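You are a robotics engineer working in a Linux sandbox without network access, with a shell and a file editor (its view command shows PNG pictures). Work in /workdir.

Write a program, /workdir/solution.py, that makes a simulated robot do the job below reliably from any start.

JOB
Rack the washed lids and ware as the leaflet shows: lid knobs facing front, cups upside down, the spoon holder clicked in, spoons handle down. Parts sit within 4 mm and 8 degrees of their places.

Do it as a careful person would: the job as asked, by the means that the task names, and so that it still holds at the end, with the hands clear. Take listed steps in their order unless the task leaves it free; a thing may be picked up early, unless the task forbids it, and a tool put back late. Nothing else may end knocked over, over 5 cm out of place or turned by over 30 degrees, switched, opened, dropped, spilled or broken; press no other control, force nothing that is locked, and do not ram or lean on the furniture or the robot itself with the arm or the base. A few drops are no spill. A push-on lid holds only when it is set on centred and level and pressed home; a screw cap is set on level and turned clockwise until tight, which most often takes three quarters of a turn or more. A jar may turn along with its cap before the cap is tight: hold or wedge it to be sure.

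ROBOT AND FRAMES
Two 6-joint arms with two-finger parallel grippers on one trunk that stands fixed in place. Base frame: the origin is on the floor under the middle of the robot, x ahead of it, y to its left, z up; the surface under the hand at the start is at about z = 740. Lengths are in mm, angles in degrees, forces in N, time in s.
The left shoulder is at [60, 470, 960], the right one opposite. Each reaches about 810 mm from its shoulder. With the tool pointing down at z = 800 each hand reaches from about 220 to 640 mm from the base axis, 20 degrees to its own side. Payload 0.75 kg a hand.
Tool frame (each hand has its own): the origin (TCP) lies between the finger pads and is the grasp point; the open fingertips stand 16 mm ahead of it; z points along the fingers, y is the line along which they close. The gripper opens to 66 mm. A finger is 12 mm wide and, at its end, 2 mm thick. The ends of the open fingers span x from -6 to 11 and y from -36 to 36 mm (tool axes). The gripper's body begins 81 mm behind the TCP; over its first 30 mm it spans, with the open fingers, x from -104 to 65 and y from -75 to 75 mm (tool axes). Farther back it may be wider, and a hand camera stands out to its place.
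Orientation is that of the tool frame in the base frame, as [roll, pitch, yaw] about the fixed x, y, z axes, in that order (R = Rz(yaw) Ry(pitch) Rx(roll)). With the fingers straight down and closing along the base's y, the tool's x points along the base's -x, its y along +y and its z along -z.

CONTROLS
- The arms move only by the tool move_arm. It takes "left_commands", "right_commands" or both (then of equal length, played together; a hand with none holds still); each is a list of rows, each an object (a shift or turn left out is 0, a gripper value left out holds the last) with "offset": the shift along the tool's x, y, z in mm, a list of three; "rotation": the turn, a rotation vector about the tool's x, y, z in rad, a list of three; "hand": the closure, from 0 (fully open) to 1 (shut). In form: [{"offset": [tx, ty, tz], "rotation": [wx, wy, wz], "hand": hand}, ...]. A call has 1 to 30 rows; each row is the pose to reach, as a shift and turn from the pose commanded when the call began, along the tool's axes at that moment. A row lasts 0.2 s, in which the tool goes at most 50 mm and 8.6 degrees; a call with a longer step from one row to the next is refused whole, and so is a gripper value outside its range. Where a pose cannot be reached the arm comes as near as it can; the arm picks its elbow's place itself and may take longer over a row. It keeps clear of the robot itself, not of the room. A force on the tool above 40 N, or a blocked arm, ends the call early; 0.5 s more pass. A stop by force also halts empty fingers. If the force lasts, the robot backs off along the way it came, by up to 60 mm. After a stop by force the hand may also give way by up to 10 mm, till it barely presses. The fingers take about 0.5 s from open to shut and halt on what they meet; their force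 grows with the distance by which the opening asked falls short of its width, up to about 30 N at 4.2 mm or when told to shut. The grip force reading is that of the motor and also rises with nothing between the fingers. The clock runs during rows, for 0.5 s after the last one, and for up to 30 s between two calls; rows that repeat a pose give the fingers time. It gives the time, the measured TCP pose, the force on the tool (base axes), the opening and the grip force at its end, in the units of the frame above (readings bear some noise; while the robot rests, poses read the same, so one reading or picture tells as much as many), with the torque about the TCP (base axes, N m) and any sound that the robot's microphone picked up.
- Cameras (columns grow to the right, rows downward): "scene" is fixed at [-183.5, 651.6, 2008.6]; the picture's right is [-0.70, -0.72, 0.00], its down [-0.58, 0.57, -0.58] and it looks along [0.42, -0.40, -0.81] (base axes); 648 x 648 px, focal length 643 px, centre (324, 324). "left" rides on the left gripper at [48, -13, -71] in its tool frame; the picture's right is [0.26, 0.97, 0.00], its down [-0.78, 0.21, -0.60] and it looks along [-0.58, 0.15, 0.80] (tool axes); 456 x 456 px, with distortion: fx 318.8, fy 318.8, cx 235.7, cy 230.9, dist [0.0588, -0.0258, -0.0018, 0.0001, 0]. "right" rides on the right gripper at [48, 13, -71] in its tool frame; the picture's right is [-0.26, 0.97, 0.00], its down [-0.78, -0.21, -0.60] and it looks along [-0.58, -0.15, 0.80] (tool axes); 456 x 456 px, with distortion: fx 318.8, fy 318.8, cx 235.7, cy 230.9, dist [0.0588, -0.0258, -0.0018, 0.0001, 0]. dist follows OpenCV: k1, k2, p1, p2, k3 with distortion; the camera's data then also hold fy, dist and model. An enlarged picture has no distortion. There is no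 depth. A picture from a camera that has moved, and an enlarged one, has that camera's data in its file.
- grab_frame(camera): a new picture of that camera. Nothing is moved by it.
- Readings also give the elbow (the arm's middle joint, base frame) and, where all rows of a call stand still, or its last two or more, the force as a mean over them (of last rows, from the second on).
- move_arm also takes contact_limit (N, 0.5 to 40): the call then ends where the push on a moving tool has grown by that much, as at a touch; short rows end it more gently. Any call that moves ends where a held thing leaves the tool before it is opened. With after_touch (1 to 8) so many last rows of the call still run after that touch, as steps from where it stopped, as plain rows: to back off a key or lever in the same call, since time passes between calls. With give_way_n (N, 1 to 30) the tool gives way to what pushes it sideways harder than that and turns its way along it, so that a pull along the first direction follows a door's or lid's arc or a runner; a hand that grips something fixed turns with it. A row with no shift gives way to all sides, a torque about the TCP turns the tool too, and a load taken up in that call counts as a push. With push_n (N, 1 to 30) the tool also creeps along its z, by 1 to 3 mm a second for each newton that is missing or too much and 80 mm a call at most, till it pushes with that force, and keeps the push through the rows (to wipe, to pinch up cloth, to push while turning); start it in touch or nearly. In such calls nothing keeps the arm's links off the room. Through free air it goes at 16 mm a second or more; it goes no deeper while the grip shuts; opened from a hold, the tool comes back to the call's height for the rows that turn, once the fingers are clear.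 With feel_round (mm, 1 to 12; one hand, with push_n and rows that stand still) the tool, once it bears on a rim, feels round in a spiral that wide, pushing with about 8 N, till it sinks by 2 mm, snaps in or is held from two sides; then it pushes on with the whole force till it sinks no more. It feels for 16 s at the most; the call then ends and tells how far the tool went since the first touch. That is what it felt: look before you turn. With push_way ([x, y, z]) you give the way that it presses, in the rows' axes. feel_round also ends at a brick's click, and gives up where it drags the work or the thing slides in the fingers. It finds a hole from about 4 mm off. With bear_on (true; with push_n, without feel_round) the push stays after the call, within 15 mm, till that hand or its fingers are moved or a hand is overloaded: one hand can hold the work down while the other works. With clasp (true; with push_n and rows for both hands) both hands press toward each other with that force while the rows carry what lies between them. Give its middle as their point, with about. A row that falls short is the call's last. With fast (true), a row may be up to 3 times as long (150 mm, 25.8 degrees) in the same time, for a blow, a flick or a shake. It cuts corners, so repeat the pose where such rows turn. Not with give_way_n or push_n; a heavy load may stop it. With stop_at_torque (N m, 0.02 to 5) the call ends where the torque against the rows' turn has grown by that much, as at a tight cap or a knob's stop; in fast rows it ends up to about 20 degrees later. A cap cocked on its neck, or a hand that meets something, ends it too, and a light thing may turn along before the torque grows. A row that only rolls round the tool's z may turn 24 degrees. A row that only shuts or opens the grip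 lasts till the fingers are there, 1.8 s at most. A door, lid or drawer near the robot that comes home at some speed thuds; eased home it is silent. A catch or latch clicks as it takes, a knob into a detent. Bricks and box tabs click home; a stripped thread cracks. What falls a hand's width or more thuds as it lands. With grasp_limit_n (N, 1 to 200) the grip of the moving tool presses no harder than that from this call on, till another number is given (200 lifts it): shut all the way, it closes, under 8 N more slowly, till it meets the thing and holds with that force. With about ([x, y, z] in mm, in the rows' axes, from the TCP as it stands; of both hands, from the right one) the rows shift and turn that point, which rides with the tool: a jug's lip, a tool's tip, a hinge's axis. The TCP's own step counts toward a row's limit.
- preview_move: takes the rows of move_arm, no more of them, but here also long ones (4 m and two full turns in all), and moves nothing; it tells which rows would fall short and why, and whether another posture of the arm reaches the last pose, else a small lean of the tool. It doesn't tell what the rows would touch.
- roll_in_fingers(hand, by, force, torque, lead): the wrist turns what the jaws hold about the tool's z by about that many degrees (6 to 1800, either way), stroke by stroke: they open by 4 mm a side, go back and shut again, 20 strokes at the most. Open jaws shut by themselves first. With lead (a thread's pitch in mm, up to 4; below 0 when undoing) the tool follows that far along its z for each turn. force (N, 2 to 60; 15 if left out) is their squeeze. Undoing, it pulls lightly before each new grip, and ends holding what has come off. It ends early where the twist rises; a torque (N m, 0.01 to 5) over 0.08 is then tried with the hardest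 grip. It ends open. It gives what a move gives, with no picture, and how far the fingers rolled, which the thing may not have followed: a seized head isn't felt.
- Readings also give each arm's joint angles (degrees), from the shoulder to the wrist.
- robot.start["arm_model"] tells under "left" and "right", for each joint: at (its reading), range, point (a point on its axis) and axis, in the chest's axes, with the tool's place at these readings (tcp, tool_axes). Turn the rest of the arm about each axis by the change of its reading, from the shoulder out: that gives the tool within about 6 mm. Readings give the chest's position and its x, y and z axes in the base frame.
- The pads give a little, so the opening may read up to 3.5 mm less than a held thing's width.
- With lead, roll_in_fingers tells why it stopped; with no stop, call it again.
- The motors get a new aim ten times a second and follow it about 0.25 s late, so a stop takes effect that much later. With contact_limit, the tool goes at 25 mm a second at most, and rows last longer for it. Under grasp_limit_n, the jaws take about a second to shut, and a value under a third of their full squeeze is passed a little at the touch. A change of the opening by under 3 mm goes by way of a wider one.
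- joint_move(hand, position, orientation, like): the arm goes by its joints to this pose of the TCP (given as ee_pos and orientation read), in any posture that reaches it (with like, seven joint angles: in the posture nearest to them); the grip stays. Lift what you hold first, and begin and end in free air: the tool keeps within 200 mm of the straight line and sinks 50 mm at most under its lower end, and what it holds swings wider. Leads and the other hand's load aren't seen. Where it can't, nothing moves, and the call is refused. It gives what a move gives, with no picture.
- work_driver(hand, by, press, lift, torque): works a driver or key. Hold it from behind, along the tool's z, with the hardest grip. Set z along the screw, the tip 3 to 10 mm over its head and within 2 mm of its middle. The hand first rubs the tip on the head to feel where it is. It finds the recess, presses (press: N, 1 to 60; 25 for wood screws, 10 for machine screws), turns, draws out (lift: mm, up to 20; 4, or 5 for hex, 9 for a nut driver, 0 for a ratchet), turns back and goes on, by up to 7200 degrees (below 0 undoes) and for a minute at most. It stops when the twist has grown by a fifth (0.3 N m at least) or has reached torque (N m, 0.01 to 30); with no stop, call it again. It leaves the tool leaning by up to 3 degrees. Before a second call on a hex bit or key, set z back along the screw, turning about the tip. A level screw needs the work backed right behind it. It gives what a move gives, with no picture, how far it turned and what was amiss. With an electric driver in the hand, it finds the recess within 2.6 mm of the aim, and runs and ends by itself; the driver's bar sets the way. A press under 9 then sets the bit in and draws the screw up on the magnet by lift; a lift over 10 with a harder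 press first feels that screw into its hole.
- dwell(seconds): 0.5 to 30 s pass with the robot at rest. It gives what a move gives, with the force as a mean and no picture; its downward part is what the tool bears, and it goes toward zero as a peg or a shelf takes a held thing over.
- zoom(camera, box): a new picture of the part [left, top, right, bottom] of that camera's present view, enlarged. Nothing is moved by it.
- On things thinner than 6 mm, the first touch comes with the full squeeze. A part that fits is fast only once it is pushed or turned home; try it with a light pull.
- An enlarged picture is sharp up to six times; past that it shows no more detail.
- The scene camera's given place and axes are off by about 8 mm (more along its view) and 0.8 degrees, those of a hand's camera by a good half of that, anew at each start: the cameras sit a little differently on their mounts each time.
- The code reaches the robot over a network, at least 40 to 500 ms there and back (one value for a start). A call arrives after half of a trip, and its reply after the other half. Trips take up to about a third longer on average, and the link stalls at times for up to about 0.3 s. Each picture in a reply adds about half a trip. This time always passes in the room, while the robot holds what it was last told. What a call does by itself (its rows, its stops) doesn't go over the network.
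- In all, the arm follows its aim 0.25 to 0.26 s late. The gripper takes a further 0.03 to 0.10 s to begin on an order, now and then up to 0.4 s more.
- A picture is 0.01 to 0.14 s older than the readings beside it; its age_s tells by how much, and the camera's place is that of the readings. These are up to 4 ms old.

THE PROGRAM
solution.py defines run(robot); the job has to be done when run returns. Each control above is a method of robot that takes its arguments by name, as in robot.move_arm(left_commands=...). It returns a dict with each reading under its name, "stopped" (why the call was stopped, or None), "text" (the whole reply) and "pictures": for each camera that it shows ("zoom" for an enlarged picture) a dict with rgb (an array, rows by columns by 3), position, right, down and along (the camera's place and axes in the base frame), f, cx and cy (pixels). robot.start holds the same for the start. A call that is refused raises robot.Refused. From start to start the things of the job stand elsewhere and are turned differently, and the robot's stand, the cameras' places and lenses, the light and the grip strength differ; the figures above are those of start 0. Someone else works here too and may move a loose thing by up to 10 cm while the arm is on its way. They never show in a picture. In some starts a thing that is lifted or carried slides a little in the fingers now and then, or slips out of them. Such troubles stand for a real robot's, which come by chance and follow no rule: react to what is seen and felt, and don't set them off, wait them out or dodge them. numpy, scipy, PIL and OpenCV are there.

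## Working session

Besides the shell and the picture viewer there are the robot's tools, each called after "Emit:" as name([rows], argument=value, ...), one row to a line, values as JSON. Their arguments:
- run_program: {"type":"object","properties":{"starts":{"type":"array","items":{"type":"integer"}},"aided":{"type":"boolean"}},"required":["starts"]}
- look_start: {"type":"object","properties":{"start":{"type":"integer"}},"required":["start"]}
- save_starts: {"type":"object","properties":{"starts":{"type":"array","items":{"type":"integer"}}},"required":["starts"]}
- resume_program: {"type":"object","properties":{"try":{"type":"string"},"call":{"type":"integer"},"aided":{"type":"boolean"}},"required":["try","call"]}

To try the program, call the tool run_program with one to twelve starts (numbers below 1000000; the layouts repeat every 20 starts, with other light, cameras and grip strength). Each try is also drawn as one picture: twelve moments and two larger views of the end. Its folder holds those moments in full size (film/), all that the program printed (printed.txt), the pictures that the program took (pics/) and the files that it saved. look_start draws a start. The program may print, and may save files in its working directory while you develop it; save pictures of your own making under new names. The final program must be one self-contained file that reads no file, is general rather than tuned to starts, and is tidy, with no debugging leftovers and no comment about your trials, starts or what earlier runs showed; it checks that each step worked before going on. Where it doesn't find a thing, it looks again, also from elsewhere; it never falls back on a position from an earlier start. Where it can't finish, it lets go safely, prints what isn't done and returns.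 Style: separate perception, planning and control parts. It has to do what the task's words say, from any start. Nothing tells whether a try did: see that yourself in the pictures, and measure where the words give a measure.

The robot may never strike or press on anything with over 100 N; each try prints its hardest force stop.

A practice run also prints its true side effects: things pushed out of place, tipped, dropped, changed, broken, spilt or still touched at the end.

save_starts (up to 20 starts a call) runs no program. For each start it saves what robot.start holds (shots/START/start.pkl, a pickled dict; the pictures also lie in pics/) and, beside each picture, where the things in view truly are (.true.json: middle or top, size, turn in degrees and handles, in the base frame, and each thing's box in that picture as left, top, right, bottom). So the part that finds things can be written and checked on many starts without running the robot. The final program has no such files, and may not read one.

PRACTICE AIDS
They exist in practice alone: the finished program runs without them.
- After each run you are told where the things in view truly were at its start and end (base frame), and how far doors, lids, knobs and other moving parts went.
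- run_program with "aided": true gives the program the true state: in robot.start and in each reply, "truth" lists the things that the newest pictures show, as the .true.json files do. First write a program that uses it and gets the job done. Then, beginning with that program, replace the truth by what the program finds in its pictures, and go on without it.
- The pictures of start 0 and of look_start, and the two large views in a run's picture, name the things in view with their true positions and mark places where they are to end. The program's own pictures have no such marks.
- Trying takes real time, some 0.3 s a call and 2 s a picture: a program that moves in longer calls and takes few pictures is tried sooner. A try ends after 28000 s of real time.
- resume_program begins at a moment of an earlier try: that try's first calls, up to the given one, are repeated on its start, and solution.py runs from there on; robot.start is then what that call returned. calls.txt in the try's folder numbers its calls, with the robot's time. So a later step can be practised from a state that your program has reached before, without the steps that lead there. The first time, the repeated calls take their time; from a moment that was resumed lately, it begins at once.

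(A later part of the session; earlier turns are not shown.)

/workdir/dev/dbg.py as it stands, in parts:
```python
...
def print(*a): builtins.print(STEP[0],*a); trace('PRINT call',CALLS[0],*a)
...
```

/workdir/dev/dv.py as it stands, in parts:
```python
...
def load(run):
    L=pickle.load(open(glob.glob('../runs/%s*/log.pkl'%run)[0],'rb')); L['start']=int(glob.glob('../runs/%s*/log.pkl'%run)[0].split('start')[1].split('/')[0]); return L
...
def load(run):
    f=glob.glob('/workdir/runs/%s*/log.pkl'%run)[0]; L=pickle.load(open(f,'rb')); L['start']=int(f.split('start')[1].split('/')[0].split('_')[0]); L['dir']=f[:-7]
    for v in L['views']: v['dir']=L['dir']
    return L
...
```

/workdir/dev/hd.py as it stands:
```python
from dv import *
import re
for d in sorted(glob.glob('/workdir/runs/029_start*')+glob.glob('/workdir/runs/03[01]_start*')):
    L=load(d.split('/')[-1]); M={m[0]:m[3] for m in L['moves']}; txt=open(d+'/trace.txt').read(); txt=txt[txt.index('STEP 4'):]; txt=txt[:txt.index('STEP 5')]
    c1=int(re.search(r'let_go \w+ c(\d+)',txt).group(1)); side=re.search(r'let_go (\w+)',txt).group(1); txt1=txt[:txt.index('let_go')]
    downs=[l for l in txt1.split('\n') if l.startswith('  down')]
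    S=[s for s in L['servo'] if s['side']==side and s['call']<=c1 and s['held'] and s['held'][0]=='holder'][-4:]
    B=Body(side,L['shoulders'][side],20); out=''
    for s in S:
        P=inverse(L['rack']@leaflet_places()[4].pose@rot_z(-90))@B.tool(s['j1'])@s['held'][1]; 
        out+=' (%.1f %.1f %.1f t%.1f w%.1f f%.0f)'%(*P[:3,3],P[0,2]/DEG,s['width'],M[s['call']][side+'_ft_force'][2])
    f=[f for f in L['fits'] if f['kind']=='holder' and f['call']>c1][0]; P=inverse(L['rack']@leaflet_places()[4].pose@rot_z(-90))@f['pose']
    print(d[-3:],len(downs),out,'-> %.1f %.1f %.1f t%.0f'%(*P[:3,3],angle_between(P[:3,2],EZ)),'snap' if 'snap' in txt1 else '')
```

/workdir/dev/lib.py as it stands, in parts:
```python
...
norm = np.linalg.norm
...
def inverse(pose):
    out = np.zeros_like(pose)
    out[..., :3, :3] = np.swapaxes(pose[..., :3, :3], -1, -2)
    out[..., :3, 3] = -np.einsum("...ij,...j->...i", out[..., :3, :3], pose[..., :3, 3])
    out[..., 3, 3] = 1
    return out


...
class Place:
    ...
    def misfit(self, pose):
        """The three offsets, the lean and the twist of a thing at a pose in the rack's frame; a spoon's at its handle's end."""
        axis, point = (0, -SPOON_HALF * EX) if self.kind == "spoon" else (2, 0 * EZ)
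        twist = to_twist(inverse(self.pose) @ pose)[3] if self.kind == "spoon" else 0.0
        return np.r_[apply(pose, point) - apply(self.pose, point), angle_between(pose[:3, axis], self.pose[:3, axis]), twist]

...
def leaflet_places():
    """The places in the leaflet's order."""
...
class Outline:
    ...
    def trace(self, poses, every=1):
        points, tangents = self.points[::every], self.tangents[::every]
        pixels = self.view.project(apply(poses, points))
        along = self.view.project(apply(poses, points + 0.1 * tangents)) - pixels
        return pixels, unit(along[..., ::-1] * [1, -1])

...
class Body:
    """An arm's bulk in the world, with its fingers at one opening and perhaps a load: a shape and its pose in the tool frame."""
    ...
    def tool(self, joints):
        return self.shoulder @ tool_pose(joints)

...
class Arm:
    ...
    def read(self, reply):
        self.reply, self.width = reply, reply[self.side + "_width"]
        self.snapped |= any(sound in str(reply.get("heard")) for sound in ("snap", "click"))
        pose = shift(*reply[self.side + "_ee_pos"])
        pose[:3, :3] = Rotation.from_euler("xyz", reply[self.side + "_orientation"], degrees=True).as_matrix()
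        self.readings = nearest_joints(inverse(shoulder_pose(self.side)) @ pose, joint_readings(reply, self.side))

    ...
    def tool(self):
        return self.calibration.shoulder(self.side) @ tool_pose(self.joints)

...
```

```bash
cd /workdir/dev; cat src/45_finding.py; sed -n 1,200p src/40_perception.py
```

```text
GRIP_SPREAD = np.array([2.5, 0.9, 2.5, 2.5, 3.0, 2.5])  # how a thing may shift and turn as it is gripped
SLIDE_SPREAD = GRIP_SPREAD * [1, 1, 1, 0, 0, 0]  # how it may slide in the fingers after that
LOOSE_SPREAD = np.array([3.0, 3.0, 3.0, 5.0, 5.0, 5.0])  # and how it may settle when it is let go


class Chart:
    """The edges that some views show on level planes over an area, given by its corner's pose and its size."""

    PITCH = 1.25

    def __init__(self, views, corner, size):
        self.views, self.corner = views, corner
        self.spots = np.stack(np.meshgrid(*(np.arange(0, length, self.PITCH) for length in size)), -1)

    def layer(self, height):
        """The mean edge field on one plane. Edges at that height fall on each other; the rest are smeared."""
        points = apply(self.corner, np.dstack([self.spots, np.full(self.spots.shape[:2], height)]))
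        coarse, total, count = points[::5, ::5], 0.0, 0.6
        for view in self.views:
            seen = view.sees(coarse.reshape(-1, 3)).reshape(coarse.shape[:2]).astype(np.float32)
            seen = cv2.erode(cv2.resize(seen, points.shape[1::-1]), np.ones((5, 5)))[..., None]
            scale = self.PITCH * view.focal / norm(points.mean((0, 1)) - view.eye)
            total = total + seen * edge_field(*gradients(sample(view.rgb, view.project(points)), 0.8), view.faint * scale)
            count = count + seen
        return cv2.GaussianBlur(np.float32(total / count), (0, 0), 1.0)

    def candidates(self, kind):
        """Poses at which a thing of this kind may stand, the likeliest first."""
        foot = REST_HEIGHTS.get(kind, TRAY)
        points, tangents, *_ = SHAPES[kind].edges(1e4 * EZ + 1)
        layers = [(self.layer(foot + level), abs(points[:, 2] - level) < 4) for level in MARK_LEVELS[kind]]
        half = int(norm(points[:, :2], axis=1).max() / self.PITCH) + 2
        best, headings = np.zeros((2,) + self.spots.shape[:2], np.float32)
        for angle in HEADINGS.get(kind, [0]):
            scores = 0
            for field, chosen in layers:
                columns, rows = np.round(apply(rot_z(angle), points[chosen])[:, :2] / self.PITCH).astype(int).T + half
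                kernel = np.zeros((2 * half + 1, 2 * half + 1, 2), np.float32)
                np.add.at(kernel, (rows, columns), -doubled(apply(rot_z(angle), tangents[chosen])) / chosen.sum())
                scores += sum(cv2.filter2D(field[..., k], -1, kernel[..., k], borderType=cv2.BORDER_CONSTANT) for k in (0, 1))
            headings[scores > best] = angle
            best = np.maximum(best, scores)
        peaks = np.argwhere((best == ndimage.maximum_filter(best, 17)) & (best > 0))
        return [self.corner @ shift(*self.spots[row, column], foot) @ rot_z(headings[row, column])
                for row, column in peaks[np.argsort(-best[tuple(peaks.T)])]]


def fit_resting(kind, guess, views, others, search=True):
    """The pose of a thing that stands level near a guess."""
    return Fit(SHAPES[kind], guess, [3, 3, 2, 0.3, 0.3, 2.5 if kind in HEADINGS else 0], views, others, search=search)


def is_level(pose):
    return bool(pose[2, 2] > math.cos(2.5 * DEG))


def fit_unmoved(kind, guess, views, others):
    """The pose of a thing that rests about as it did."""
    return fit_resting(kind, guess, views, others) if is_level(guess) else Fit(SHAPES[kind], guess, LOOSE_SPREAD, views, others)


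def convincing(kind, fit, margin=0.0, least_seen=0.45):
    return bool(fit.seen > least_seen and fit.support > LEAST_SUPPORT.get(kind, USUAL_SUPPORT) + margin)


def is_gone(kind, pose, views, others):
    """Whether some views ought to show a standing thing at a pose, and do not."""
    fit = fit_resting(kind, pose, views, others, search=False)
    return fit.seen > 0.6 and not convincing(kind, fit, -0.1)


def find_things(kind, count, chart, others):
    """Up to so many poses at which things of a kind are seen to stand, clear of other things and of each other."""
    def clear(pose):
        return others.gap(move_balls(pose, SHAPES[kind].balls)) > -3

    guesses = itertools.islice(filter(clear, chart.candidates(kind)), 5 * count + 3)
    fits = [fit_resting(kind, guess, chart.views, others, search=False) for guess in guesses]
    poses = []
    for fit in sorted(fits, key=lambda f: -f.support * min(f.seen, 1.5) ** 0.3):
        if len(poses) < count and fit.support > 0.5 and clear(fit.pose):
            fit = fit_resting(kind, fit.pose, chart.views, others)
            if convincing(kind, fit):
                poses.append(fit.pose)
                others = others + SHAPES[kind].solids.moved(fit.pose)
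    return poses


def find_held(kind, guess, pads, views, others, spread, free):
    """The pose of a thing that has shifted between the pads by about spread; None if it is not seen.

    One that hangs free may also have slid far or swung about their y, but it takes clear views to believe that.
    """
    fits = [Fit(SHAPES[kind], guess, spread, views, others, pads, search) for search in (True, False)]
    fits = [fit for fit in fits if convincing(kind, fit, -0.08, 0.2) and (abs(fit.twist) < 3 * spread + 0.1).all()]
    if free and not any(convincing(kind, fit, 0.03, 0.2) for fit in fits):
        guesses = pads @ rot_y(np.arange(-90, 91, 30)) @ inverse(pads) @ guess
        swung = [Fit(SHAPES[kind], pose, 2.5 * spread, views, others, pads) for pose in guesses]
        fits += [fit for fit in swung if convincing(kind, fit, 0.08, 1.2)]
    return max(fits, key=lambda fit: fit.score * fit.seen ** 0.3).pose if fits else None


def find_pushed_rack(last, view, ware):
    """The pose of the rack, with the ware in it, if a view shows that it has been pushed from its last one; else None."""
    def fit(guess):
        return Fit(RACK, guess, [6, 6, 0, 0, 0, 3], [view], ware.moved(guess @ inverse(last)), search=False, leeway=0.0)

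    best = fit(last)
    if best.support < 0.55:
        best = fit(fit(rough_rack(rough_rack(last, view)[1], view)[1]).pose)
    pushed = norm(apply(best.pose, RACK_POINTS) - apply(last, RACK_POINTS), axis=1).max() > 2.5
    return best.pose if pushed and best.support > 0.55 and best.seen > 0.2 else None


def attitudes(kind):
    """Turns that cover the ways in which a fallen thing may lie."""
    if kind == "spoon":
        yaw, pitch = grid(range(0, 360, 9), [-18, 0, 18]).T
        return rot_z(yaw) @ rot_y(pitch)
    if kind == "holder":
        yaw, roll = grid(range(0, 360, 10), [0, 30, 60, 90, 180]).T
        return rot_z(yaw) @ rot_x(roll)
    tilts = (0, 11, 23, 36, 50, 65, 80, 96, 115, 135, 153, 167, 180)
    return np.vstack([rot_z(np.linspace(0, 360, 1 + int(26 * math.sin(tilt * DEG)), endpoint=False)) @ rot_y(tilt) for tilt in tilts])


def fallen_guesses(kind, views, middle, reach, relief):
    """Poses in any attitude, at rest on a relief, at which the views show something like a thing; the likeliest first."""
    shape, pitch, tile, rim = SHAPES[kind], 4.0, 25, 26
    count = tile * math.ceil(2 * reach / pitch / tile)
    steps = (np.arange(-rim, count + rim) - count / 2) * pitch
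    spots = np.stack(np.meshgrid(middle[0] + steps, middle[1] + steps, indexing="ij"), -1)
    tops = relief(spots.reshape(-1, 2)).reshape(spots.shape[:2])
    floors, inner = np.stack([tops, ndimage.minimum_filter(tops, 4)]), spots[rim:-rim, rim:-rim]
    found = []
    for attitude in attitudes(kind):
        heights = np.full((2, count, count), -np.inf)
        for x, y, z, radius in move_balls(attitude, shape.balls[::2]):
            i, j = rim + round(x / pitch), rim + round(y / pitch)
            heights = np.maximum(heights, floors[:, i:i + count, j:j + count] + radius - z)
        origins = np.concatenate([np.broadcast_to(inner, (2,) + inner.shape), heights[..., None]], -1)
        for i, j in itertools.product(range(0, count, tile), repeat=2):
            part = origins[:, i:i + tile, j:j + tile].reshape(-1, 3)
            centre, scores = np.median(part, 0), np.zeros(len(part))
            for view in views:
                points, tangents, *_ = shape.edges(apply(inverse(shift(*centre) @ attitude), view.eye))
                points, tangents = (apply(attitude, v[::1 + len(v) // 70]) for v in (points, tangents))
                pixels = view.project(centre + points)
                normals = unit((view.project(centre + points + 0.1 * tangents) - pixels)[:, ::-1] * [1, -1])
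                nearness = (norm(centre - view.eye) / norm(part - view.eye, axis=1))[:, None, None]
                pixels = view.project(part)[:, None] + nearness * (pixels - view.project(centre))
                scores += (sample(view.field(2.6 * view.focal / norm(centre - view.eye)), pixels) * doubled(normals)).sum(-1).mean(-1)
            found.append((scores.max(), shift(*part[scores.argmax()]) @ attitude))
    return [pose for _, pose in sorted(found, key=lambda pair: -pair[0])]


def find_lost(kind, last, views, reach, relief, others):
    """The pose of a thing that lies anyhow within reach of its last pose, clear of other things; None if it is not seen."""
    shape, spread = SHAPES[kind], [5, 5, 6, 8, 8, 8]

    def plausible(fit):
        balls = move_balls(fit.pose, shape.balls)
        gaps = others.distances(balls[:, :3]).min(0) - balls[:, 3]
        return fit.seen > 0.8 and norm(fit.twist[3:]) < 22 and gaps.min() > -5 and np.mean(gaps < 0) < 0.35

    def ranked(fits):
        return sorted(filter(plausible, fits), key=lambda fit: -fit.score)

    near = Fit(shape, last, spread, views, others)
    if convincing(kind, near, -0.06) and near.support > 0.62 and norm(near.twist) < 12:
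        return near.pose
    chart = Chart(views, shift(*last[:2, 3] - reach - 90), (2 * reach + 180,) * 2)
    fits = ranked([near] + [fit_resting(kind, pose, views, others) for pose in find_things(kind, 1, chart, others)])
    if not (fits and convincing(kind, fits[0], 0.1) and fits[0].support > 0.78):
        guesses = fallen_guesses(kind, views, last[:2, 3], reach, relief)[:40]
        guesses = ranked(Fit(shape, guess, spread, views, others, search=False) for guess in guesses)[:5]
        fits = ranked(fits + [Fit(shape, guess.pose, spread, views, others) for guess in guesses])
    return next((fit.pose for fit in fits[:2] if convincing(kind, fit) and fit.support > 0.64), None)


# ======================================================================================================================
# Perception
# ======================================================================================================================

def camera_pose(picture):
    left, _, right = np.linalg.svd(np.c_[picture["right"], picture["down"], picture["along"]])
    pose = shift(*picture["position"])
    pose[:3, :3] = left @ right
    return pose


def sample(image, pixels):
    """The image's values at pixels of any array shape; zero outside it."""
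    flat = np.reshape(pixels, (-1, 2)).astype(np.float32)
    padded = np.pad(flat, ((0, -len(flat) % 1024), (0, 0))).reshape(-1, 1024, 2)
    values = cv2.remap(image, padded, None, cv2.INTER_LINEAR)
    return values.reshape(-1, *image.shape[2:])[:len(flat)].reshape(pixels.shape[:-1] + image.shape[2:])


def gradients(image, smoothing):
    smooth = cv2.GaussianBlur(image, (0, 0), smoothing)
    return cv2.Sobel(smooth, cv2.CV_32F, 1, 0, scale=1 / 8), cv2.Sobel(smooth, cv2.CV_32F, 0, 1, scale=1 / 8)


def edge_field(gx, gy, faint):
    """Each pixel's edge as a vector at twice its angle, whose length tends to 1 for edges stronger than faint."""
    field = np.dstack([(gx * gx - gy * gy).sum(2), 2 * (gx * gy).sum(2)])
    return field / ((gx * gx + gy * gy).sum(2, keepdims=True) + np.float32(faint ** 2))


def doubled(normals):
    return np.stack([normals[..., 0] ** 2 - normals[..., 1] ** 2, 2 * normals[..., 0] * normals[..., 1]], -1)


class Camera:
    """The lens that took a picture, a true pose for it, and the parts of the robot that stand in its way."""

    def __init__(self, picture, pose, blockers=Solids()):
        self.pose, self.eye, self.blockers = pose, pose[:3, 3], blockers
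        self.focal, self.centre = picture["f"], np.array([picture["cx"], picture["cy"]]) - 0.5
        self.lens, self.size = picture.get("dist"), np.array(np.shape(picture["rgb"])[1::-1])

    def project(self, points):
        local = (points - self.eye) @ self.pose[:3, :3]
        flat = local[..., :2] / np.maximum(local[..., 2:], 1.0)
        if self.lens is not None:
            k1, k2, p1, p2, _ = self.lens
            x, y = flat[..., 0], flat[..., 1]
            square = np.minimum(x * x + y * y, 1.6)
            gain = 1 + k1 * square + k2 * square ** 2
            flat = np.stack([x * gain + 2 * p1 * x * y + p2 * (square + 2 * x * x),
                             y * gain + 2 * p2 * x * y + p1 * (square + 2 * y * y)], -1)
        return flat * self.focal + self.centre

    def sees(self, points, others=Solids()):
        pixels = self.project(points)
        seen = ((pixels > 3) & (pixels < self.size - 4)).all(1)
        seen &= (points - self.eye) @ self.pose[:3, 2] > 20
        near = points[seen] + 1.5 * unit(self.eye - points[seen])
        seen[seen] = ~(self.blockers + others).hide(self.eye, near)
        return seen


class View(Camera):
    """A picture with its camera."""

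    def __init__(self, picture, pose, blockers):
        super().__init__(picture, pose, blockers)
        self.rgb = np.asarray(picture["rgb"], np.float32)[..., :3]
        self.gx, self.gy = gradients(self.rgb, 0.8)
        self.faint = 1.0 + 2.5 * np.percentile(norm(np.dstack([self.gx, self.gy])[::3, ::3], axis=2), 30)
        self.fields = {}

    def field(self, blur):
        """The edge field, blurred by so many pixels but kept at its height."""
        blur = 2 ** (round(2 * math.log2(max(blur, 0.7))) / 2)
        if blur not in self.fields:
            self.fields[blur] = cv2.GaussianBlur(edge_field(self.gx, self.gy, 1.5 * self.faint), (0, 0), blur) * math.hypot(1, blur / 1.5)
        return self.fields[blur]


class Outline:
    """The edges of a shape that one view should show when the shape is near a pose."""

    def __init__(self, shape, pose, view, others):
        self.view = view
        points, tangents, outward, shades, outmost = shape.edges(apply(inverse(pose), view.eye))
        seen = view.sees(apply(pose, points), others)
        self.share = seen.sum() / max(len(seen), 1)
        self.points, self.tangents = points[seen], tangents[seen]
        pixels, normals = self.trace(pose)
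        signs = np.sign(((view.project(apply(pose, self.points + 0.1 * outward[seen])) - pixels) * normals).sum(1))
        self.shades, self.outs = shades[seen] * signs, outmost[seen] * (shades[seen] == 0) * signs
        self.distance = np.median(norm(apply(pose, self.points) - view.eye, axis=1)) if seen.any() else 1000.0
        self.scale = view.focal / self.distance

    def __len__(self):
        return len(self.points)

    def trace(self, poses, every=1):
        points, tangents = self.points[::every], self.tangents[::every]
        pixels = self.view.project(apply(poses, points))
        along = self.view.project(apply(poses, points + 0.1 * tangents)) - pixels
        return pixels, unit(along[..., ::-1] * [1, -1])

    def scores(self, poses, blur):
        """How well the picture's edges agree with the shape at each pose, with a leeway of blur millimetres.

        An edge just outside the outline counts against a pose: the outline then lies on something that the steel mirrors.
        """
        every = 1 + len(self) // 160
        pixels, normals = self.trace(poses, every)
        field, ways = self.view.field(blur * self.scale), doubled(normals)
        outside = pixels + normals * self.outs[::every, None] * max((1.6 + 1.6 * blur) * self.scale, 3.0)
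        beyond = np.maximum((sample(field, outside) * ways).sum(-1), 0) * abs(self.outs[::every])
        return ((sample(field, pixels) * ways).sum(-1) - 0.6 * beyond).mean(-1)

    def match(self, pose, reach):
        """The picture's edge beside each point: where it is, its normal, how far off it is, and whether there is one."""
        pixels, normals = self.trace(pose)
        steps = np.arange(-reach - 0.5, reach + 0.6, 0.5)
        spots = pixels[:, None] + steps[:, None] * normals[:, None]
        gx, gy = sample(self.view.gx, spots), sample(self.view.gy, spots)
        nx, ny = normals[:, 0, None, None], normals[:, 1, None, None]
        across = gx * nx + gy * ny
        strength = norm(across, axis=2)
        middle = strength[:, 1:-1]
        peaks = (middle >= strength[:, :-2]) & (middle > strength[:, 2:]) & (middle > self.view.faint)
        peaks &= ((strength > 1.7 * norm(gx * ny - gy * nx, axis=2)) & (across.sum(2) * self.shades[:, None] <= 0))[:, 1:-1]
        merit = peaks * np.sqrt(middle) * np.exp(-(steps[1:-1] / reach) ** 2)
        rows, best = np.arange(len(self)), merit.argmax(1) + 1
        before, at, after = (strength[rows, best + k] for k in (-1, 0, 1))
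        offsets = steps[best] + 0.25 * (before - after) / np.minimum(before - 2 * at + after, -1e-6)
        found = merit.max(1) > 0
        offsets = np.where(found, offsets, 0)
        return pixels + offsets[:, None] * normals, normals, offsets, found


class Fit:
    """The pose near a guess at which a shape's edges lie best on those in some views.

    The guess may be off by spread (three shifts, three turns) in the frame pivot, and each camera a little off its place.
    support is the share of the edges in view that were found (supports: for each view), seen how much of the shape was in
    view, summed over the views, and covariance is in the pivot's axes.
    """

    def __init__(self, shape, guess, spread, views, others=Solids(), pivot=None, search=True, leeway=1.0):
        self.shape, self.guess, self.views, self.others, self.leeway = shape, guess, views, others, leeway
        self.spread = np.maximum(np.array(spread, float), 1e-3)
        self.pivot = guess if pivot is None else pivot
        reaches = (2.5, 2.0, 1.2, 0.9) if search else (5.0, 4.0, 3.0, 2.0, 1.5, 1.0)
        results = [self.refine(start, reaches) for start in (self.search() if search else [np.zeros(6)])]
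        self.score, self.twist, self.covariance, self.supports, shares = max(results, key=lambda result: result[0])
        self.pose, self.seen = self.pose_at(self.twist), float(np.sum(shares))
        self.support = float(np.dot(list(self.supports.values()), shares)) / max(self.seen, 1e-6)

    def pose_at(self, twists):
        return self.pivot @ from_twist(twists) @ inverse(self.pivot) @ self.guess

    def outlines(self, twist):
        outlines = {k: Outline(self.shape, self.pose_at(twist), view, self.others) for k, view in enumerate(self.views)}
        return {k: outline for k, outline in outlines.items() if len(outline) >= 12}

    def unlikelihood(self, twists):
        return 0.012 * np.log1p((twists / self.spread) ** 2).sum(-1)

    def search(self):
        """Tries many poses, keeps the best and scatters new ones ever closer round them. Gives a few that differ."""
        random = np.random.default_rng(0)
        twists = random.normal(size=(1500, 6)) * self.spread * random.choice([0.3, 0.6, 1.0, 1.6], (1500, 1))
        best, levers = np.zeros((1, 6)), np.array([1, 1, 1, 0.8, 0.8, 0.8])
        for blur, scatter in ((2.4, 0.35), (1.4, 0.25), (0.9, 0.15), (0.7, 0.0)):
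            poses, outlines = self.pose_at(twists), self.outlines(best[0]).values()
            scores = sum(o.scores(poses, blur) * o.share for o in outlines) / max(sum(o.share for o in outlines), 1e-6)
            ranked, best = twists[np.argsort(self.unlikelihood(twists) - scores)], []
            while len(ranked) and len(best) < 20:
                best.append(ranked[0])
                ranked = ranked[norm((ranked - ranked[0]) * levers, axis=1) > (1.0 if scatter else 2.0)]
            steps = random.normal(size=(35 * len(best), 6)) * np.minimum(self.spread, 8) * scatter
            twists = np.vstack([best, np.repeat(best, 35, 0) + steps * random.choice([0.4, 1.0], (len(steps), 1))])
        return best[:4]

    def refine(self, twist, reaches):
        """Matches edges and solves for the pose and the cameras' shifts, within ever fewer millimetres."""
        values = np.r_[twist, np.zeros(3 * len(self.views))]
        distances = np.array([norm(view.eye - self.guess[:3, 3]) for view in self.views])
        spreads = np.r_[self.spread, np.outer(0.003 * np.minimum(distances, 400) * self.leeway + 1e-3, [1, 1, 3]).ravel()]

        def seen_from(k, values):
            moved = np.zeros(values.shape[:-1] + (6,))
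            moved[..., :3] = values[..., 6 + 3 * k:9 + 3 * k] @ self.views[k].pose[:3, :3].T
            return from_twist(moved) @ self.pose_at(values[..., :6])

        for step, reach in enumerate(reaches):
            outlines = self.outlines(values[:6]) if step % 2 == 0 else outlines
            pixels = {k: reach * max(1.5, 0.8 * o.scale) for k, o in outlines.items()}
            matches = {k: o.match(seen_from(k, values), pixels[k]) for k, o in outlines.items()}
            for _ in range(2):
```

```bash
cd /workdir/dev; python3 hd.py 2>&1 | cut -c1-230; for s in 029_start106 030_start123 030_start134; do echo == $s; awk '/^STEP 4/,/^STEP 5/' ../runs/$s/trace.txt | cut -c1-200 | tail -22; done
```

```text
100 3  (-1.0 -0.1 10.5 t-0.1 w22.4 f2) (-0.3 0.4 11.4 t-0.0 w22.4 f1) (0.4 0.1 8.8 t0.0 w22.4 f5) (0.5 0.3 7.2 t-0.1 w22.4 f7) -> 0.8 0.2 6.8 t0 
101 2  (-0.4 -0.6 11.5 t0.3 w22.4 f1) (0.2 -0.1 11.1 t0.0 w22.4 f-6) (0.2 -0.3 8.4 t-0.2 w22.4 f4) (0.4 -0.3 6.6 t-0.1 w22.4 f6) -> 0.7 0.3 7.0 t1 
102 3  (-0.3 0.9 10.9 t-0.0 w22.2 f1) (0.3 0.1 10.5 t-0.1 w22.2 f2) (-0.1 -0.5 5.4 t-0.1 w22.2 f1) (0.2 -0.5 5.1 t-0.1 w22.2 f4) -> 0.6 0.4 5.2 t1 
103 3  (1.8 0.8 10.0 t-0.5 w22.4 f-1) (-0.8 0.4 11.0 t0.0 w22.4 f-8) (-0.9 -0.4 8.3 t0.0 w22.4 f6) (0.4 -0.3 6.7 t-0.0 w22.4 f7) -> 0.4 0.6 6.6 t1 
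104 2  (-0.5 0.8 12.0 t0.0 w22.4 f-0) (-0.1 0.3 11.5 t0.1 w22.4 f0) (0.1 -1.7 3.6 t0.2 w22.4 f4) (0.1 -1.6 3.6 t0.2 w22.4 f6) -> 1.1 -0.5 4.6 t1 
105 2  (0.5 0.5 11.7 t-0.0 w22.4 f2) (-0.4 0.2 10.2 t0.1 w22.4 f-7) (-0.1 0.2 7.8 t-0.1 w22.4 f6) (0.9 0.2 6.8 t-0.1 w22.4 f7) -> 0.8 0.3 6.7 t0 
106 4  (-2.2 -0.0 10.5 t0.0 w23.8 f0) (-1.3 0.2 12.2 t-0.1 w23.8 f-0) (-0.4 0.4 9.3 t-0.2 w23.8 f5) (0.3 0.3 7.4 t-0.3 w23.8 f7) -> -9.0 0.0 4.9 t13 
107 2  (-1.0 0.0 9.9 t-0.1 w22.3 f3) (0.4 0.2 11.0 t-0.1 w22.3 f3) (-0.4 1.0 8.6 t0.2 w22.3 f5) (0.1 0.9 7.1 t-0.2 w22.3 f7) -> 0.6 0.3 7.1 t0 
108 2  (0.6 1.3 12.4 t-0.2 w22.5 f4) (-0.4 0.0 9.5 t0.2 w22.5 f-8) (0.3 0.1 8.0 t-0.1 w22.5 f6) (0.3 0.1 7.0 t-0.1 w22.5 f7) -> 0.4 0.4 7.1 t0 
109 2  (1.7 0.6 15.2 t-0.4 w22.3 f-7) (-0.6 0.3 11.3 t0.2 w22.3 f1) (-0.2 -1.0 3.5 t0.2 w22.3 f4) (-0.2 -1.4 3.2 t0.1 w22.3 f3) -> 0.5 -0.2 4.7 t1 
110 3  (1.3 0.4 13.2 t0.0 w22.1 f1) (0.2 0.3 11.3 t0.0 w22.1 f-6) (0.4 -0.3 7.9 t0.1 w22.1 f3) (0.6 -0.3 6.8 t0.2 w22.1 f7) -> 0.9 0.4 6.8 t1 
111 4  (0.5 -0.5 11.1 t0.1 w22.3 f-6) (-1.3 0.3 10.7 t0.3 w22.3 f-6) (-0.6 0.3 10.9 t-0.0 w22.3 f-3) (0.6 -0.1 7.0 t-0.6 w22.3 f8) -> 0.9 0.1 6.9 t1 
123 2  (0.8 -0.8 6.6 t-0.2 w22.4 f5) (0.6 -0.9 6.2 t-0.0 w22.4 f4) (0.3 -1.0 5.8 t0.0 w22.4 f5) (0.3 -1.0 5.7 t0.0 w22.4 f5) -> -1.0 0.5 6.9 t16 
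124 2  (1.5 -1.6 1.4 t-0.1 w22.3 f-2) (1.8 -1.4 1.1 t-0.4 w22.3 f10) (1.5 -1.4 1.4 t-0.3 w22.3 f6) (1.5 -1.4 1.4 t-0.3 w22.3 f8) -> 2.5 1.5 6.4 t9 
126 2  (1.0 -1.7 1.8 t-0.1 w23.9 f1) (0.8 -1.7 1.7 t0.0 w23.9 f1) (0.8 -1.8 1.6 t0.1 w23.9 f2) (0.8 -1.7 1.9 t0.1 w23.9 f-5) -> 1.3 0.4 4.3 t3 
128 4  (0.0 -0.7 7.3 t-0.1 w22.3 f3) (0.0 -0.7 7.3 t-0.1 w22.3 f3) (0.0 -0.7 7.2 t-0.1 w22.3 f4) (0.0 -0.7 7.2 t-0.1 w22.3 f3) -> 0.9 0.5 8.1 t2 
131 2  (0.8 -0.7 6.1 t-0.1 w22.4 f4) (0.6 -0.7 5.9 t0.1 w22.4 f5) (0.6 -0.7 5.8 t0.1 w22.1 f6) (0.7 -0.7 5.8 t0.1 w22.1 f6) -> 0.6 0.4 6.3 t1 
132 3  (0.9 -1.9 0.9 t0.0 w22.2 f4) (0.9 -1.9 0.9 t0.1 w22.2 f10) (1.0 -1.9 0.8 t0.0 w22.2 f1) (1.0 -1.9 0.9 t0.0 w22.2 f2) -> 0.8 0.3 3.7 t5 
133 2  (-0.1 -1.7 2.8 t0.1 w23.8 f7) (0.1 -1.4 2.8 t0.2 w23.8 f6) (0.2 -1.3 2.8 t0.2 w23.8 f7) (0.2 -1.3 2.8 t0.2 w23.8 f6) -> -0.1 -0.3 3.6 t2 
134 2  (-0.2 0.7 11.9 t-0.0 w24.1 f0) (-0.2 0.5 8.9 t-0.0 w24.1 f5) (-0.0 0.3 7.0 t0.1 w24.1 f7) (0.1 0.3 6.8 t0.1 w24.1 f7) -> 0.3 -0.0 6.6 t14 
135 2  (-0.4 0.4 8.7 t0.1 w23.9 f-7) (-0.7 0.2 8.6 t-0.2 w23.9 f-4) (0.2 0.2 7.0 t-0.3 w23.9 f4) (0.4 0.2 6.8 t-0.2 w23.9 f6) -> 0.9 0.1 6.5 t1 
136 2  (-2.5 0.2 8.6 t-0.0 w24.0 f4) (-1.2 0.2 6.9 t0.6 w24.0 f4) (-0.9 -0.1 6.4 t0.3 w24.0 f-5) (-0.8 0.1 6.5 t-0.0 w24.0 f-4) -> -0.1 0.0 6.9 t1 
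138 2  (0.9 -0.3 5.9 t-0.2 w24.0 f7) (1.0 0.1 4.4 t-0.3 w24.0 f7) (0.8 0.2 4.4 t-0.2 w24.0 f4) (-0.4 -0.1 4.7 t0.1 w24.0 f2) -> -0.0 -0.2 4.8 t1 
139 3  (1.3 -1.0 3.9 t0.0 w24.0 f4) (0.5 -1.3 3.5 t-0.2 w24.0 f-3) (1.5 -1.0 4.1 t0.1 w24.0 f4) (0.9 -1.5 3.7 t-0.2 w24.0 f-3) -> -0.3 -0.6 3.9 t1 
142 2  (1.6 -0.8 9.8 t-0.3 w22.4 f2) (4.2 0.2 8.8 t-0.6 w22.4 f5) (3.4 0.0 9.3 t-0.7 w22.4 f-5) (-0.1 0.1 7.6 t0.2 w22.4 f4) -> -1.5 -1.1 8.5 t4 
145 2  (0.7 -0.9 1.5 t-0.1 w22.4 f2) (0.1 -1.5 1.4 t0.1 w22.4 f-7) (-0.0 -1.6 1.4 t0.1 w22.4 f2) (-0.0 -1.6 1.5 t0.1 w22.4 f2) -> 0.6 -0.1 3.7 t2 
149 2  (0.7 -0.1 4.0 t0.0 w22.0 f6) (0.9 -0.1 4.1 t-0.3 w22.0 f-4) (0.4 -0.7 4.0 t0.0 w22.0 f3) (0.6 -0.5 3.9 t0.1 w22.0 f5) -> 0.6 -0.1 5.2 t1 
157 4  (0.3 0.1 6.5 t-0.1 w22.4 f3) (0.2 0.0 6.4 t-0.1 w22.4 f5) (0.1 0.0 6.3 t-0.1 w22.4 f5) (-0.2 -0.2 6.0 t-0.1 w22.4 f5) -> 0.3 0.2 5.9 t1 
== 029_start106
  settle [ 0.  -0.7 -3.3] -> [-0.1 -0.4 -2.7] 7 calls
  down c349 21:(-1.3 -0.4 -1.8|-5) 16:(1.5 2.4 0.6|3) 12:(-1.4 0.5 -2.7|2)
  fit#92 c351 find_held holder [116, 117] sup 0.84 {0: 95, 1: 73} seen 1.3 tw [ 0.1  0.  -0.3 -0.1 -0.1 -0.2]
  fit#93 c351 find_held holder [116, 117] sup 0.83 {0: 94, 1: 72} seen 1.3 tw [ 0.1  0.1 -0.3 -0.3 -0.1 -0.2]
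  settle [-0.6  0.3 -2.6] -> [-0.4 -0.2 -2.7] 9 calls
  down c362 8:(1.7 1.7 3.7|-3) 4:(2.2 1.4 6.1|8)
  fit#94 c366 find_held holder [118, 119] sup 0.82 {0: 95, 1: 70} seen 1.3 tw [-0.  -0.   0.1 -0.3 -0.1 -0. ]
  fit#95 c366 find_held holder [118, 119] sup 0.82 {0: 95, 1: 68} seen 1.3 tw [-0.  -0.   0.1 -0.3 -0.1 -0. ]
  settle [ 2.4 -0.4  2.5] -> [ 0.5 -0.3  0.7] 12 calls
  down c380 8:(1.6 0.9 1.7|7) 4:(1.9 1.2 5.5|6)
  settle [ 0.8 -0.4 -0.9] -> [ 0.3  0.2 -1.9] 2 calls
  down c386 8:(0.8 0.2 2.1|-4) 4:(0.9 2.4 1.8|8)
 > let_go right c386
  fit#96 c392 move_on holder [120, 121, 122] sup 0.96 {0: 96, 1: 94, 2: 96} seen 2.7 tw [-3.1 -0.5  1.3 -0.5  3.3 -0.1]
 > click_in c392
  shut c394 right: width 0.0 force 25.5 az 89 el 60 [ 32.  55.  44.  27.  66. 113.]
  settle [-1.3 -0.7 15.9] -> [0.2 0.4 0.8] 1 calls
  !! call 402 move_arm heard: snap
  down c402 8:(0.3 1.0 1.2|5) 4:(-3.4 4.2 -4.4|7) 0:(-4.0 3.9 -0.3|0) -4:(-0.1 4.1 4.3|6) -8:(0.2 2.0 4.7|8) -12:(2.1 0.4 6.5|11)
  fit#97 c409 click_in holder [123, 124, 125] sup 0.93 {0: 90, 1: 93, 2: 94} seen 2.4 tw [ 0.3  0.1 -4.4  0.1 -3.8 -0. ]
  RESULT 4 seat OK [ 0.5 -0.6  2.1  0.8] 
STEP 5 spoon call 409 t 815 cpu 585
== 030_start123
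  fit#42 c133 sight holder [44, 43] sup 0.89 {0: 89, 1: 88} seen 1.9 tw [-0.5 -0.5 -0.3 -0.8  0.4 -0. ]
  fit#43 c137 sight holder [45, 44, 43] sup 0.89 {0: 85, 1: 89, 2: 89} seen 2.5 tw [-0.2 -0.2  0.1 -0.1  0.  -0. ]
  settle [-2.7 -1.   3.7] -> [-0.1  0.1  0.6] 6 calls
  shut c146 right: width 22.6 force 27.7 az 47 el 49 [20. 46. 76. 42. 26. 97.]
  fit#44 c149 find_held holder [46, 47] sup 0.95 {0: 96, 1: 94} seen 1.4 tw [-0.3  0.1 -0.4 -1.2 -0.8  1.1]
 > carry right to seat [ 648.8 -141.1   14. ] c149
  fit#45 c154 find_held holder [48, 49, 50] sup 0.87 {0: 96, 1: 93, 2: 76} seen 2.2 tw [-0.5 -0.2  0.8  0.   0.4  0.1]
  settle [ 0.3  0.1 -2.5] -> [ 0.3  0.1 -2.5] 0 calls
  down c157 21:(0.6 -0.5 -0.5|0) 16:(0.2 -0.4 1.4|-5) 12:(-1.3 0.1 -1.5|4)
  fit#46 c159 find_held holder [51, 52] sup 0.88 {0: 95, 1: 84} seen 1.3 tw [ 0.  -0.   0.2 -0.1  0.2 -0.2]
  settle [-1.2  0.7 -1.7] -> [-0.3  0.2 -0.5] 8 calls
  down c169 8:(-0.4 -0.7 0.7|6) 4:(0.1 -0.4 3.5|7)
 > let_go right c171
  fit#47 c177 _ holder [53, 54, 55] sup 0.95 {0: 90, 1: 96, 2: 95} seen 2.5 tw [-0.1  0.5  0.2 -0.1  0.1 -0.1]
 > click_in c177
  shut c179 right: width 0.0 force 20.7 az 68 el 60 [ 16.  50.  53.  27.  60. 118.]
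  settle [-0.7 -0.2 19.8] -> [0.7 0.5 0.7] 3 calls
  !! call 190 move_arm heard: snap
  down c190 8:(-0.2 0.8 0.6|4) 4:(1.2 -0.2 1.2|5) 0:(2.5 -0.7 4.9|7) -4:(3.1 -1.0 8.8|9) -8:(3.8 -1.7 12.0|12) -12:(2.3 -1.6 12.1|12)
  fit#48 c197 _ holder [56, 57, 58] sup 0.90 {0: 90, 1: 82, 2: 93} seen 2.1 tw [-0.1 -1.2 -5.8  0.3 -0.4 -0. ]
  RESULT 4 seat OK [ 0.9 -0.6  0.1  0.3  0. ] 
STEP 5 call 197 t 425 cpu 66
== 030_start134
  fit#41 c125 sight holder [44, 43] sup 0.94 {0: 92, 1: 94} seen 1.9 tw [0.3 0.1 0.  0.  0.  0.1]
  fit#42 c129 sight holder [45, 44, 43] sup 0.92 {0: 87, 1: 93, 2: 94} seen 2.6 tw [-0.2 -0.   0.3 -0.  -0.   0. ]
  settle [-0.4 -0.8  5.5] -> [ 0.7 -0.5  0.1] 3 calls
  shut c135 right: width 24.1 force 33.1 az 47 el 69 [ 30.  43.  74.   9.  44. 112.]
  fit#43 c138 find_held holder [46, 47] sup 0.95 {0: 93, 1: 96} seen 1.4 tw [ 1.   0.1 -0.3  1.1  0.2  0.4]
 > carry right to seat [ 570.5 -140.1   14. ] c138
  fit#44 c143 find_held holder [48, 49, 50] sup 0.87 {0: 90, 1: 94, 2: 76} seen 2.1 tw [-0.   0.   0.3  0.1  0.  -0. ]
  settle [-0.6 -1.5  0.1] -> [ 0.8 -0.5  0.2] 1 calls
  down c147 20:(-0.9 -0.4 -0.2|2) 16:(-0.8 -0.4 -0.1|1) 11:(-0.2 -0.5 0.1|4)
  fit#45 c149 find_held holder [51, 52] sup 0.86 {0: 89, 1: 82} seen 1.3 tw [-0.2 -0.1  0.2 -0.1 -0.  -0.1]
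  settle [ 0.3 -1.  -0.7] -> [-0.2  0.1 -1.5] 7 calls
  down c158 7:(-0.7 -0.5 -1.1|2) 3:(-0.6 -0.1 2.7|4)
 > let_go right c165
  fit#46 c171 _ holder [53, 54, 55] sup 0.93 {0: 95, 1: 95, 2: 90} seen 2.1 tw [ 1.1 -0.5  0.9 -0.2 -1.2  0.3]
 > click_in c171
  shut c173 right: width 0.0 force 25.5 az 83 el 75 [ 26.  49.  50.  13.  73. 111.]
  settle [-0.3  1.2 20.3] -> [-0.2 -1.1 -0.2] 6 calls
  !! call 187 move_arm heard: snap
  down c187 8:(-0.8 0.4 -0.4|4) 4:(0.6 -0.1 -0.5|2) -0:(0.2 -0.5 -0.0|6) -4:(0.4 0.3 2.9|6) -8:(1.2 -0.6 4.8|9) -12:(1.7 -0.3 8.5|13) -16:(1.9 1.6 11.3|16)
  fit#47 c194 _ holder [56, 57, 58] sup 0.92 {0: 86, 1: 96, 2: 91} seen 2.6 tw [-0.2  0.  -3.8  0.   1.1 -0.2]
  RESULT 4 seat OK [0.9 0.  0.8 0.2 0. ] 
STEP 5 call 194 t 494 cpu 67
```

```bash
cd /workdir/dev; cat > sb.py <<'E'
from dv import *
import re,sys
PL=leaflet_places()
for d in sorted(sum([glob.glob('/workdir/runs/%s_start*'%a) for a in sys.argv[1:]],[])):
    L=load(d.split('/')[-1]); txt=open(d+'/trace.txt').read(); out=''
    for side,c in re.findall(r'let_go (\w+) c(\d+)',txt):
        c=int(c); S=[s for s in L['servo'] if s['side']==side and s['call']<=c][-1:]
        if not S or not S[0]['held'] or S[0]['held'][0]!='spoon': continue
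        s=S[0]; B=Body(side,L['shoulders'][side],20); P=inverse(L['rack'])@B.tool(s['j1'])@s['held'][1]; G=inverse(L['rack'])@B.tool(s['goal'])@s['held'][1]
        ms=[p.misfit(P) for p in PL[5:9]]; k=int(np.argmin([norm(m[:2]) for m in ms]))
        out+=' t%d%s %.1f/%.1f'%(k+1,'b' if s['width']>15 else 'h',ms[k][2],PL[5+k].misfit(G)[2])
    print(d[-3:],out)
E
python3 sb.py 030 031
```

```text
123 
124 
126 
128 
131 
132 
133 
134 
135 
136 
138 
139  t4h -4.9/-4.9
142 
145 
149 
157 
```

```bash
cd /workdir/dev; cat x4.py; grep -n "STEP\|RESULT\|PRINT\|EXP" ../runs/031_start145/trace.txt | cut -c1-160 | head -60
```

```text
import random
EXP=[]; CUR={}; ALL=GRIPS['spoon']
def subset(w):
    ok=np.isin(ALL.widths,w); return Grips(list(zip(ALL.tools[ok],ALL.costs[ok],ALL.widths[ok],ALL.openings[ok])),ALL.spins)
def true_spoon(job,side,thing):
    for name in (side,other(side),'scene'):
        job.cameras.take(name)
        ts=[t for t in TRUTH[-1][1] if 'dessert' in t['name']]
        ts=[t for t in ts if norm(np.array(t['centre'])[:2]-apply(TR[0],thing.place.pose[:3,3])[:2])<19]
        if ts: return ts[0]
TR=[None]
@wrap(Job,'let_go')
def _(old,self,side):
    arm=self.arms[side]; thing=arm.thing
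    if thing.kind!='spoon' or not thing.place or not CUR: return old(self,side)
    r=[t for c,tr in TRUTH for t in tr if t['name']=='draining rack'][-1]; TR[0]=shift(r['centre'][0],r['centre'][1],0)@rot_z(heading(self.room.rack))
    T=inverse(arm.hold.pose)
    e=dict(CUR,place=thing.place.name,call=CALLS[0],side=side,width=arm.hold.width,held=inverse(self.room.rack)@thing.pose,grip=T,before=true_spoon(self,side,thing),R=TR[0],force=arm.reply[side+'_ft_force'])
    hold=arm.hold; tool=arm.tool
    if CUR['relax']:
        order(arm.robot,'move_arm',grasp_limit_n=1,**{side+'_commands':[{'hand':1.0},{'hand':1.0},{'hand':1.0}]})
        arm.read(order(arm.robot,'move_arm',grasp_limit_n=200,**{side+'_commands':[{'hand':1-hold.opening/FULL_OPENING}]}))
    arm.hold=None; thing.held=False; arm.set_opening(hold.opening)
    e['opened']=true_spoon(self,side,thing)
    arm.slide(tool@shift(z=-BACK_OFF))
    EXP.append(e)
@wrap(Job,'inspect')
def _(old,self,side,thing):
    old(self,side,thing)
    if thing.kind=='spoon' and EXP and 'seen' not in EXP[-1]:
        e=EXP[-1]; e['seen']=inverse(self.room.rack)@thing.pose; e['lost']=thing.lost; e['after']=true_spoon(self,side,thing); e['misfit']=thing.place.misfit(e['seen'])
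        trace('  EXP',{k:e[k] for k in('first','w','width')},'turned in hand',to_twist(inverse(e['planned'])@e['grip'])*0+to_twist(e['planned']@inverse(e['grip'])),e['misfit'],[e[k] and e[k]['tilt'] for k in('before','opened','after')])
        pickle.dump(EXP,open('exp.pkl','wb'))
def draw(place,first):
    yaw,roll=random.choice([(-12,0),(-24,0),(-12,0),(-24,0),(0,8),(-12,8)])
    CUR.update(d=1,f=2.5,g=0,press=5,relax=0,w=(yaw,roll),first=first)
    w=2*math.hypot(13.3*math.cos(yaw*DEG),20.5*math.sin(yaw*DEG))
    GRIPS['spoon']=Grips(pinches([51,0,-1],5.5,(30,38,45,60),w,w+10.5,1.0,rot_z(yaw)@rot_x(roll)),ALL.spins)
@wrap(Job,'pick')
def _(old,self,side,thing,start,end):
    old(self,side,thing,start,end); CUR['grip0']=inverse(self.arms[side].hold.pose)
@wrap(Job,'approach')
def _(old,self,side,thing,start,end):
    tool,grip=old(self,side,thing,start,end); CUR['planned']=inverse(thing.pose)@tool; return tool,grip
def _run(robot):
    random.seed(repr(robot.start['left_ee_pos'])+repr(float(robot.start['pictures']['scene']['rgb'].mean())))
    job=Job(robot); job.prepare(); job.fill(PLACES[4]); CUR.clear()
    for place in PLACES[5:9]:
        i=[p.name for p in PLACES].index(place.name); STEP[0]='[%d]'%i; trace('STEP',i,'call',CALLS[0],'t %.0f cpu %.0f'%(NOW[0],time.process_time()))
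        thing=job.choose(place)
        for k in range(3):
            try:
                if thing.lost and not job.seek(thing): break
                draw(place,not job.seated(thing)); n=len(EXP)
                if job.seated(thing):
                    job.touch_up(thing)
                    if len(EXP)==n: GRIPS['spoon']=ALL; CUR['w']=0; job.touch_up(thing)
                else:
                    if plan_leg(job.bodies(),{s:a.hold for s,a in job.arms.items()},job.room,thing,job.station(thing,place))[1] is None: GRIPS['spoon']=ALL; CUR['w']=0
                    job.move_on(thing)
            except TROUBLES as trouble: job.recover(trouble)
        GRIPS['spoon']=ALL; CUR.clear(); job.free_hands(); dump()
    job.finish()
39:STEP 4 holder call 76 t 268 cpu 43
68:  RESULT 4 seat OK [ 0.5 -0.   0.5  0.1  0. ] 
69:STEP 5 call 150 t 372 cpu 52
84:  EXP {'first': True, 'w': (-24, 0), 'width': 28.2} turned in hand [ 0.2  0.1  0.4  2.6 -0.4  0.6] [-4.1  0.1 -0.  10.8  2.9] [84, 78, 78]
93:  EXP {'first': False, 'w': (-24, 0), 'width': 27.2} turned in hand [ 0.5  3.  -0.   0.8 -0.7 -3.2] [-0.7  3.5  0.1  6.6  2.2] [86, 84, 84]
103:  EXP {'first': False, 'w': (-12, 0), 'width': 25.2} turned in hand [ 0.5  0.5 -0.2 -0.7 -0.4 -0.5] [ 1.7  1.8 -0.1  4.8  2.3] [86, 86, 86]
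104:STEP 6 call 284 t 538 cpu 61
119:  EXP {'first': True, 'w': (0, 8), 'width': 24.7} turned in hand [-0.7 -0.4 -2.3  1.5 -1.   0.2] [-2.   0.2  0.1  8.3 -4.6] [86, 81, 81]
128:  EXP {'first': False, 'w': 0, 'width': 6.6} turned in hand [-0.  -0.1  1.1 -0.1  0.4 -0.3] [ 2.9 -0.   0.1  3.   0.5] [86, 86, 86]
134:PRINT call 382 Trouble: the fingers closed to 0 mm, which is not the spoon.
137:STEP 7 call 389 t 686 cpu 69
160:  EXP {'first': True, 'w': (-24, 0), 'width': 25.3} turned in hand [-0.5  2.4 -5.9 -2.8 -5.9 -1.9] [ 3.1 -0.1 -3.   4.2 -6.1] [72, None, None]
184:PRINT call 475 Trouble: the spoon is not where it was.
228:STEP 8 call 505 t 1000 cpu 350
244:  EXP {'first': True, 'w': (0, 8), 'width': 24.7} turned in hand [-0.  -0.6 -0.2 -0.5  0.2  0.4] [ 4.8  0.4 -0.3  1.6 -2. ] [87, 88, 88]
254:  EXP {'first': False, 'w': (-12, 8), 'width': 25.0} turned in hand [-0.  0.  0.  0.  0.  0.] [17.5  4.8 -1.7  3.   4.7] [86, 87, 87]
265:PRINT call 617 Trouble: the spoon is not where it was.
268:PRINT call 620 calls 620 t 1197 cpu 362 real 1775
```

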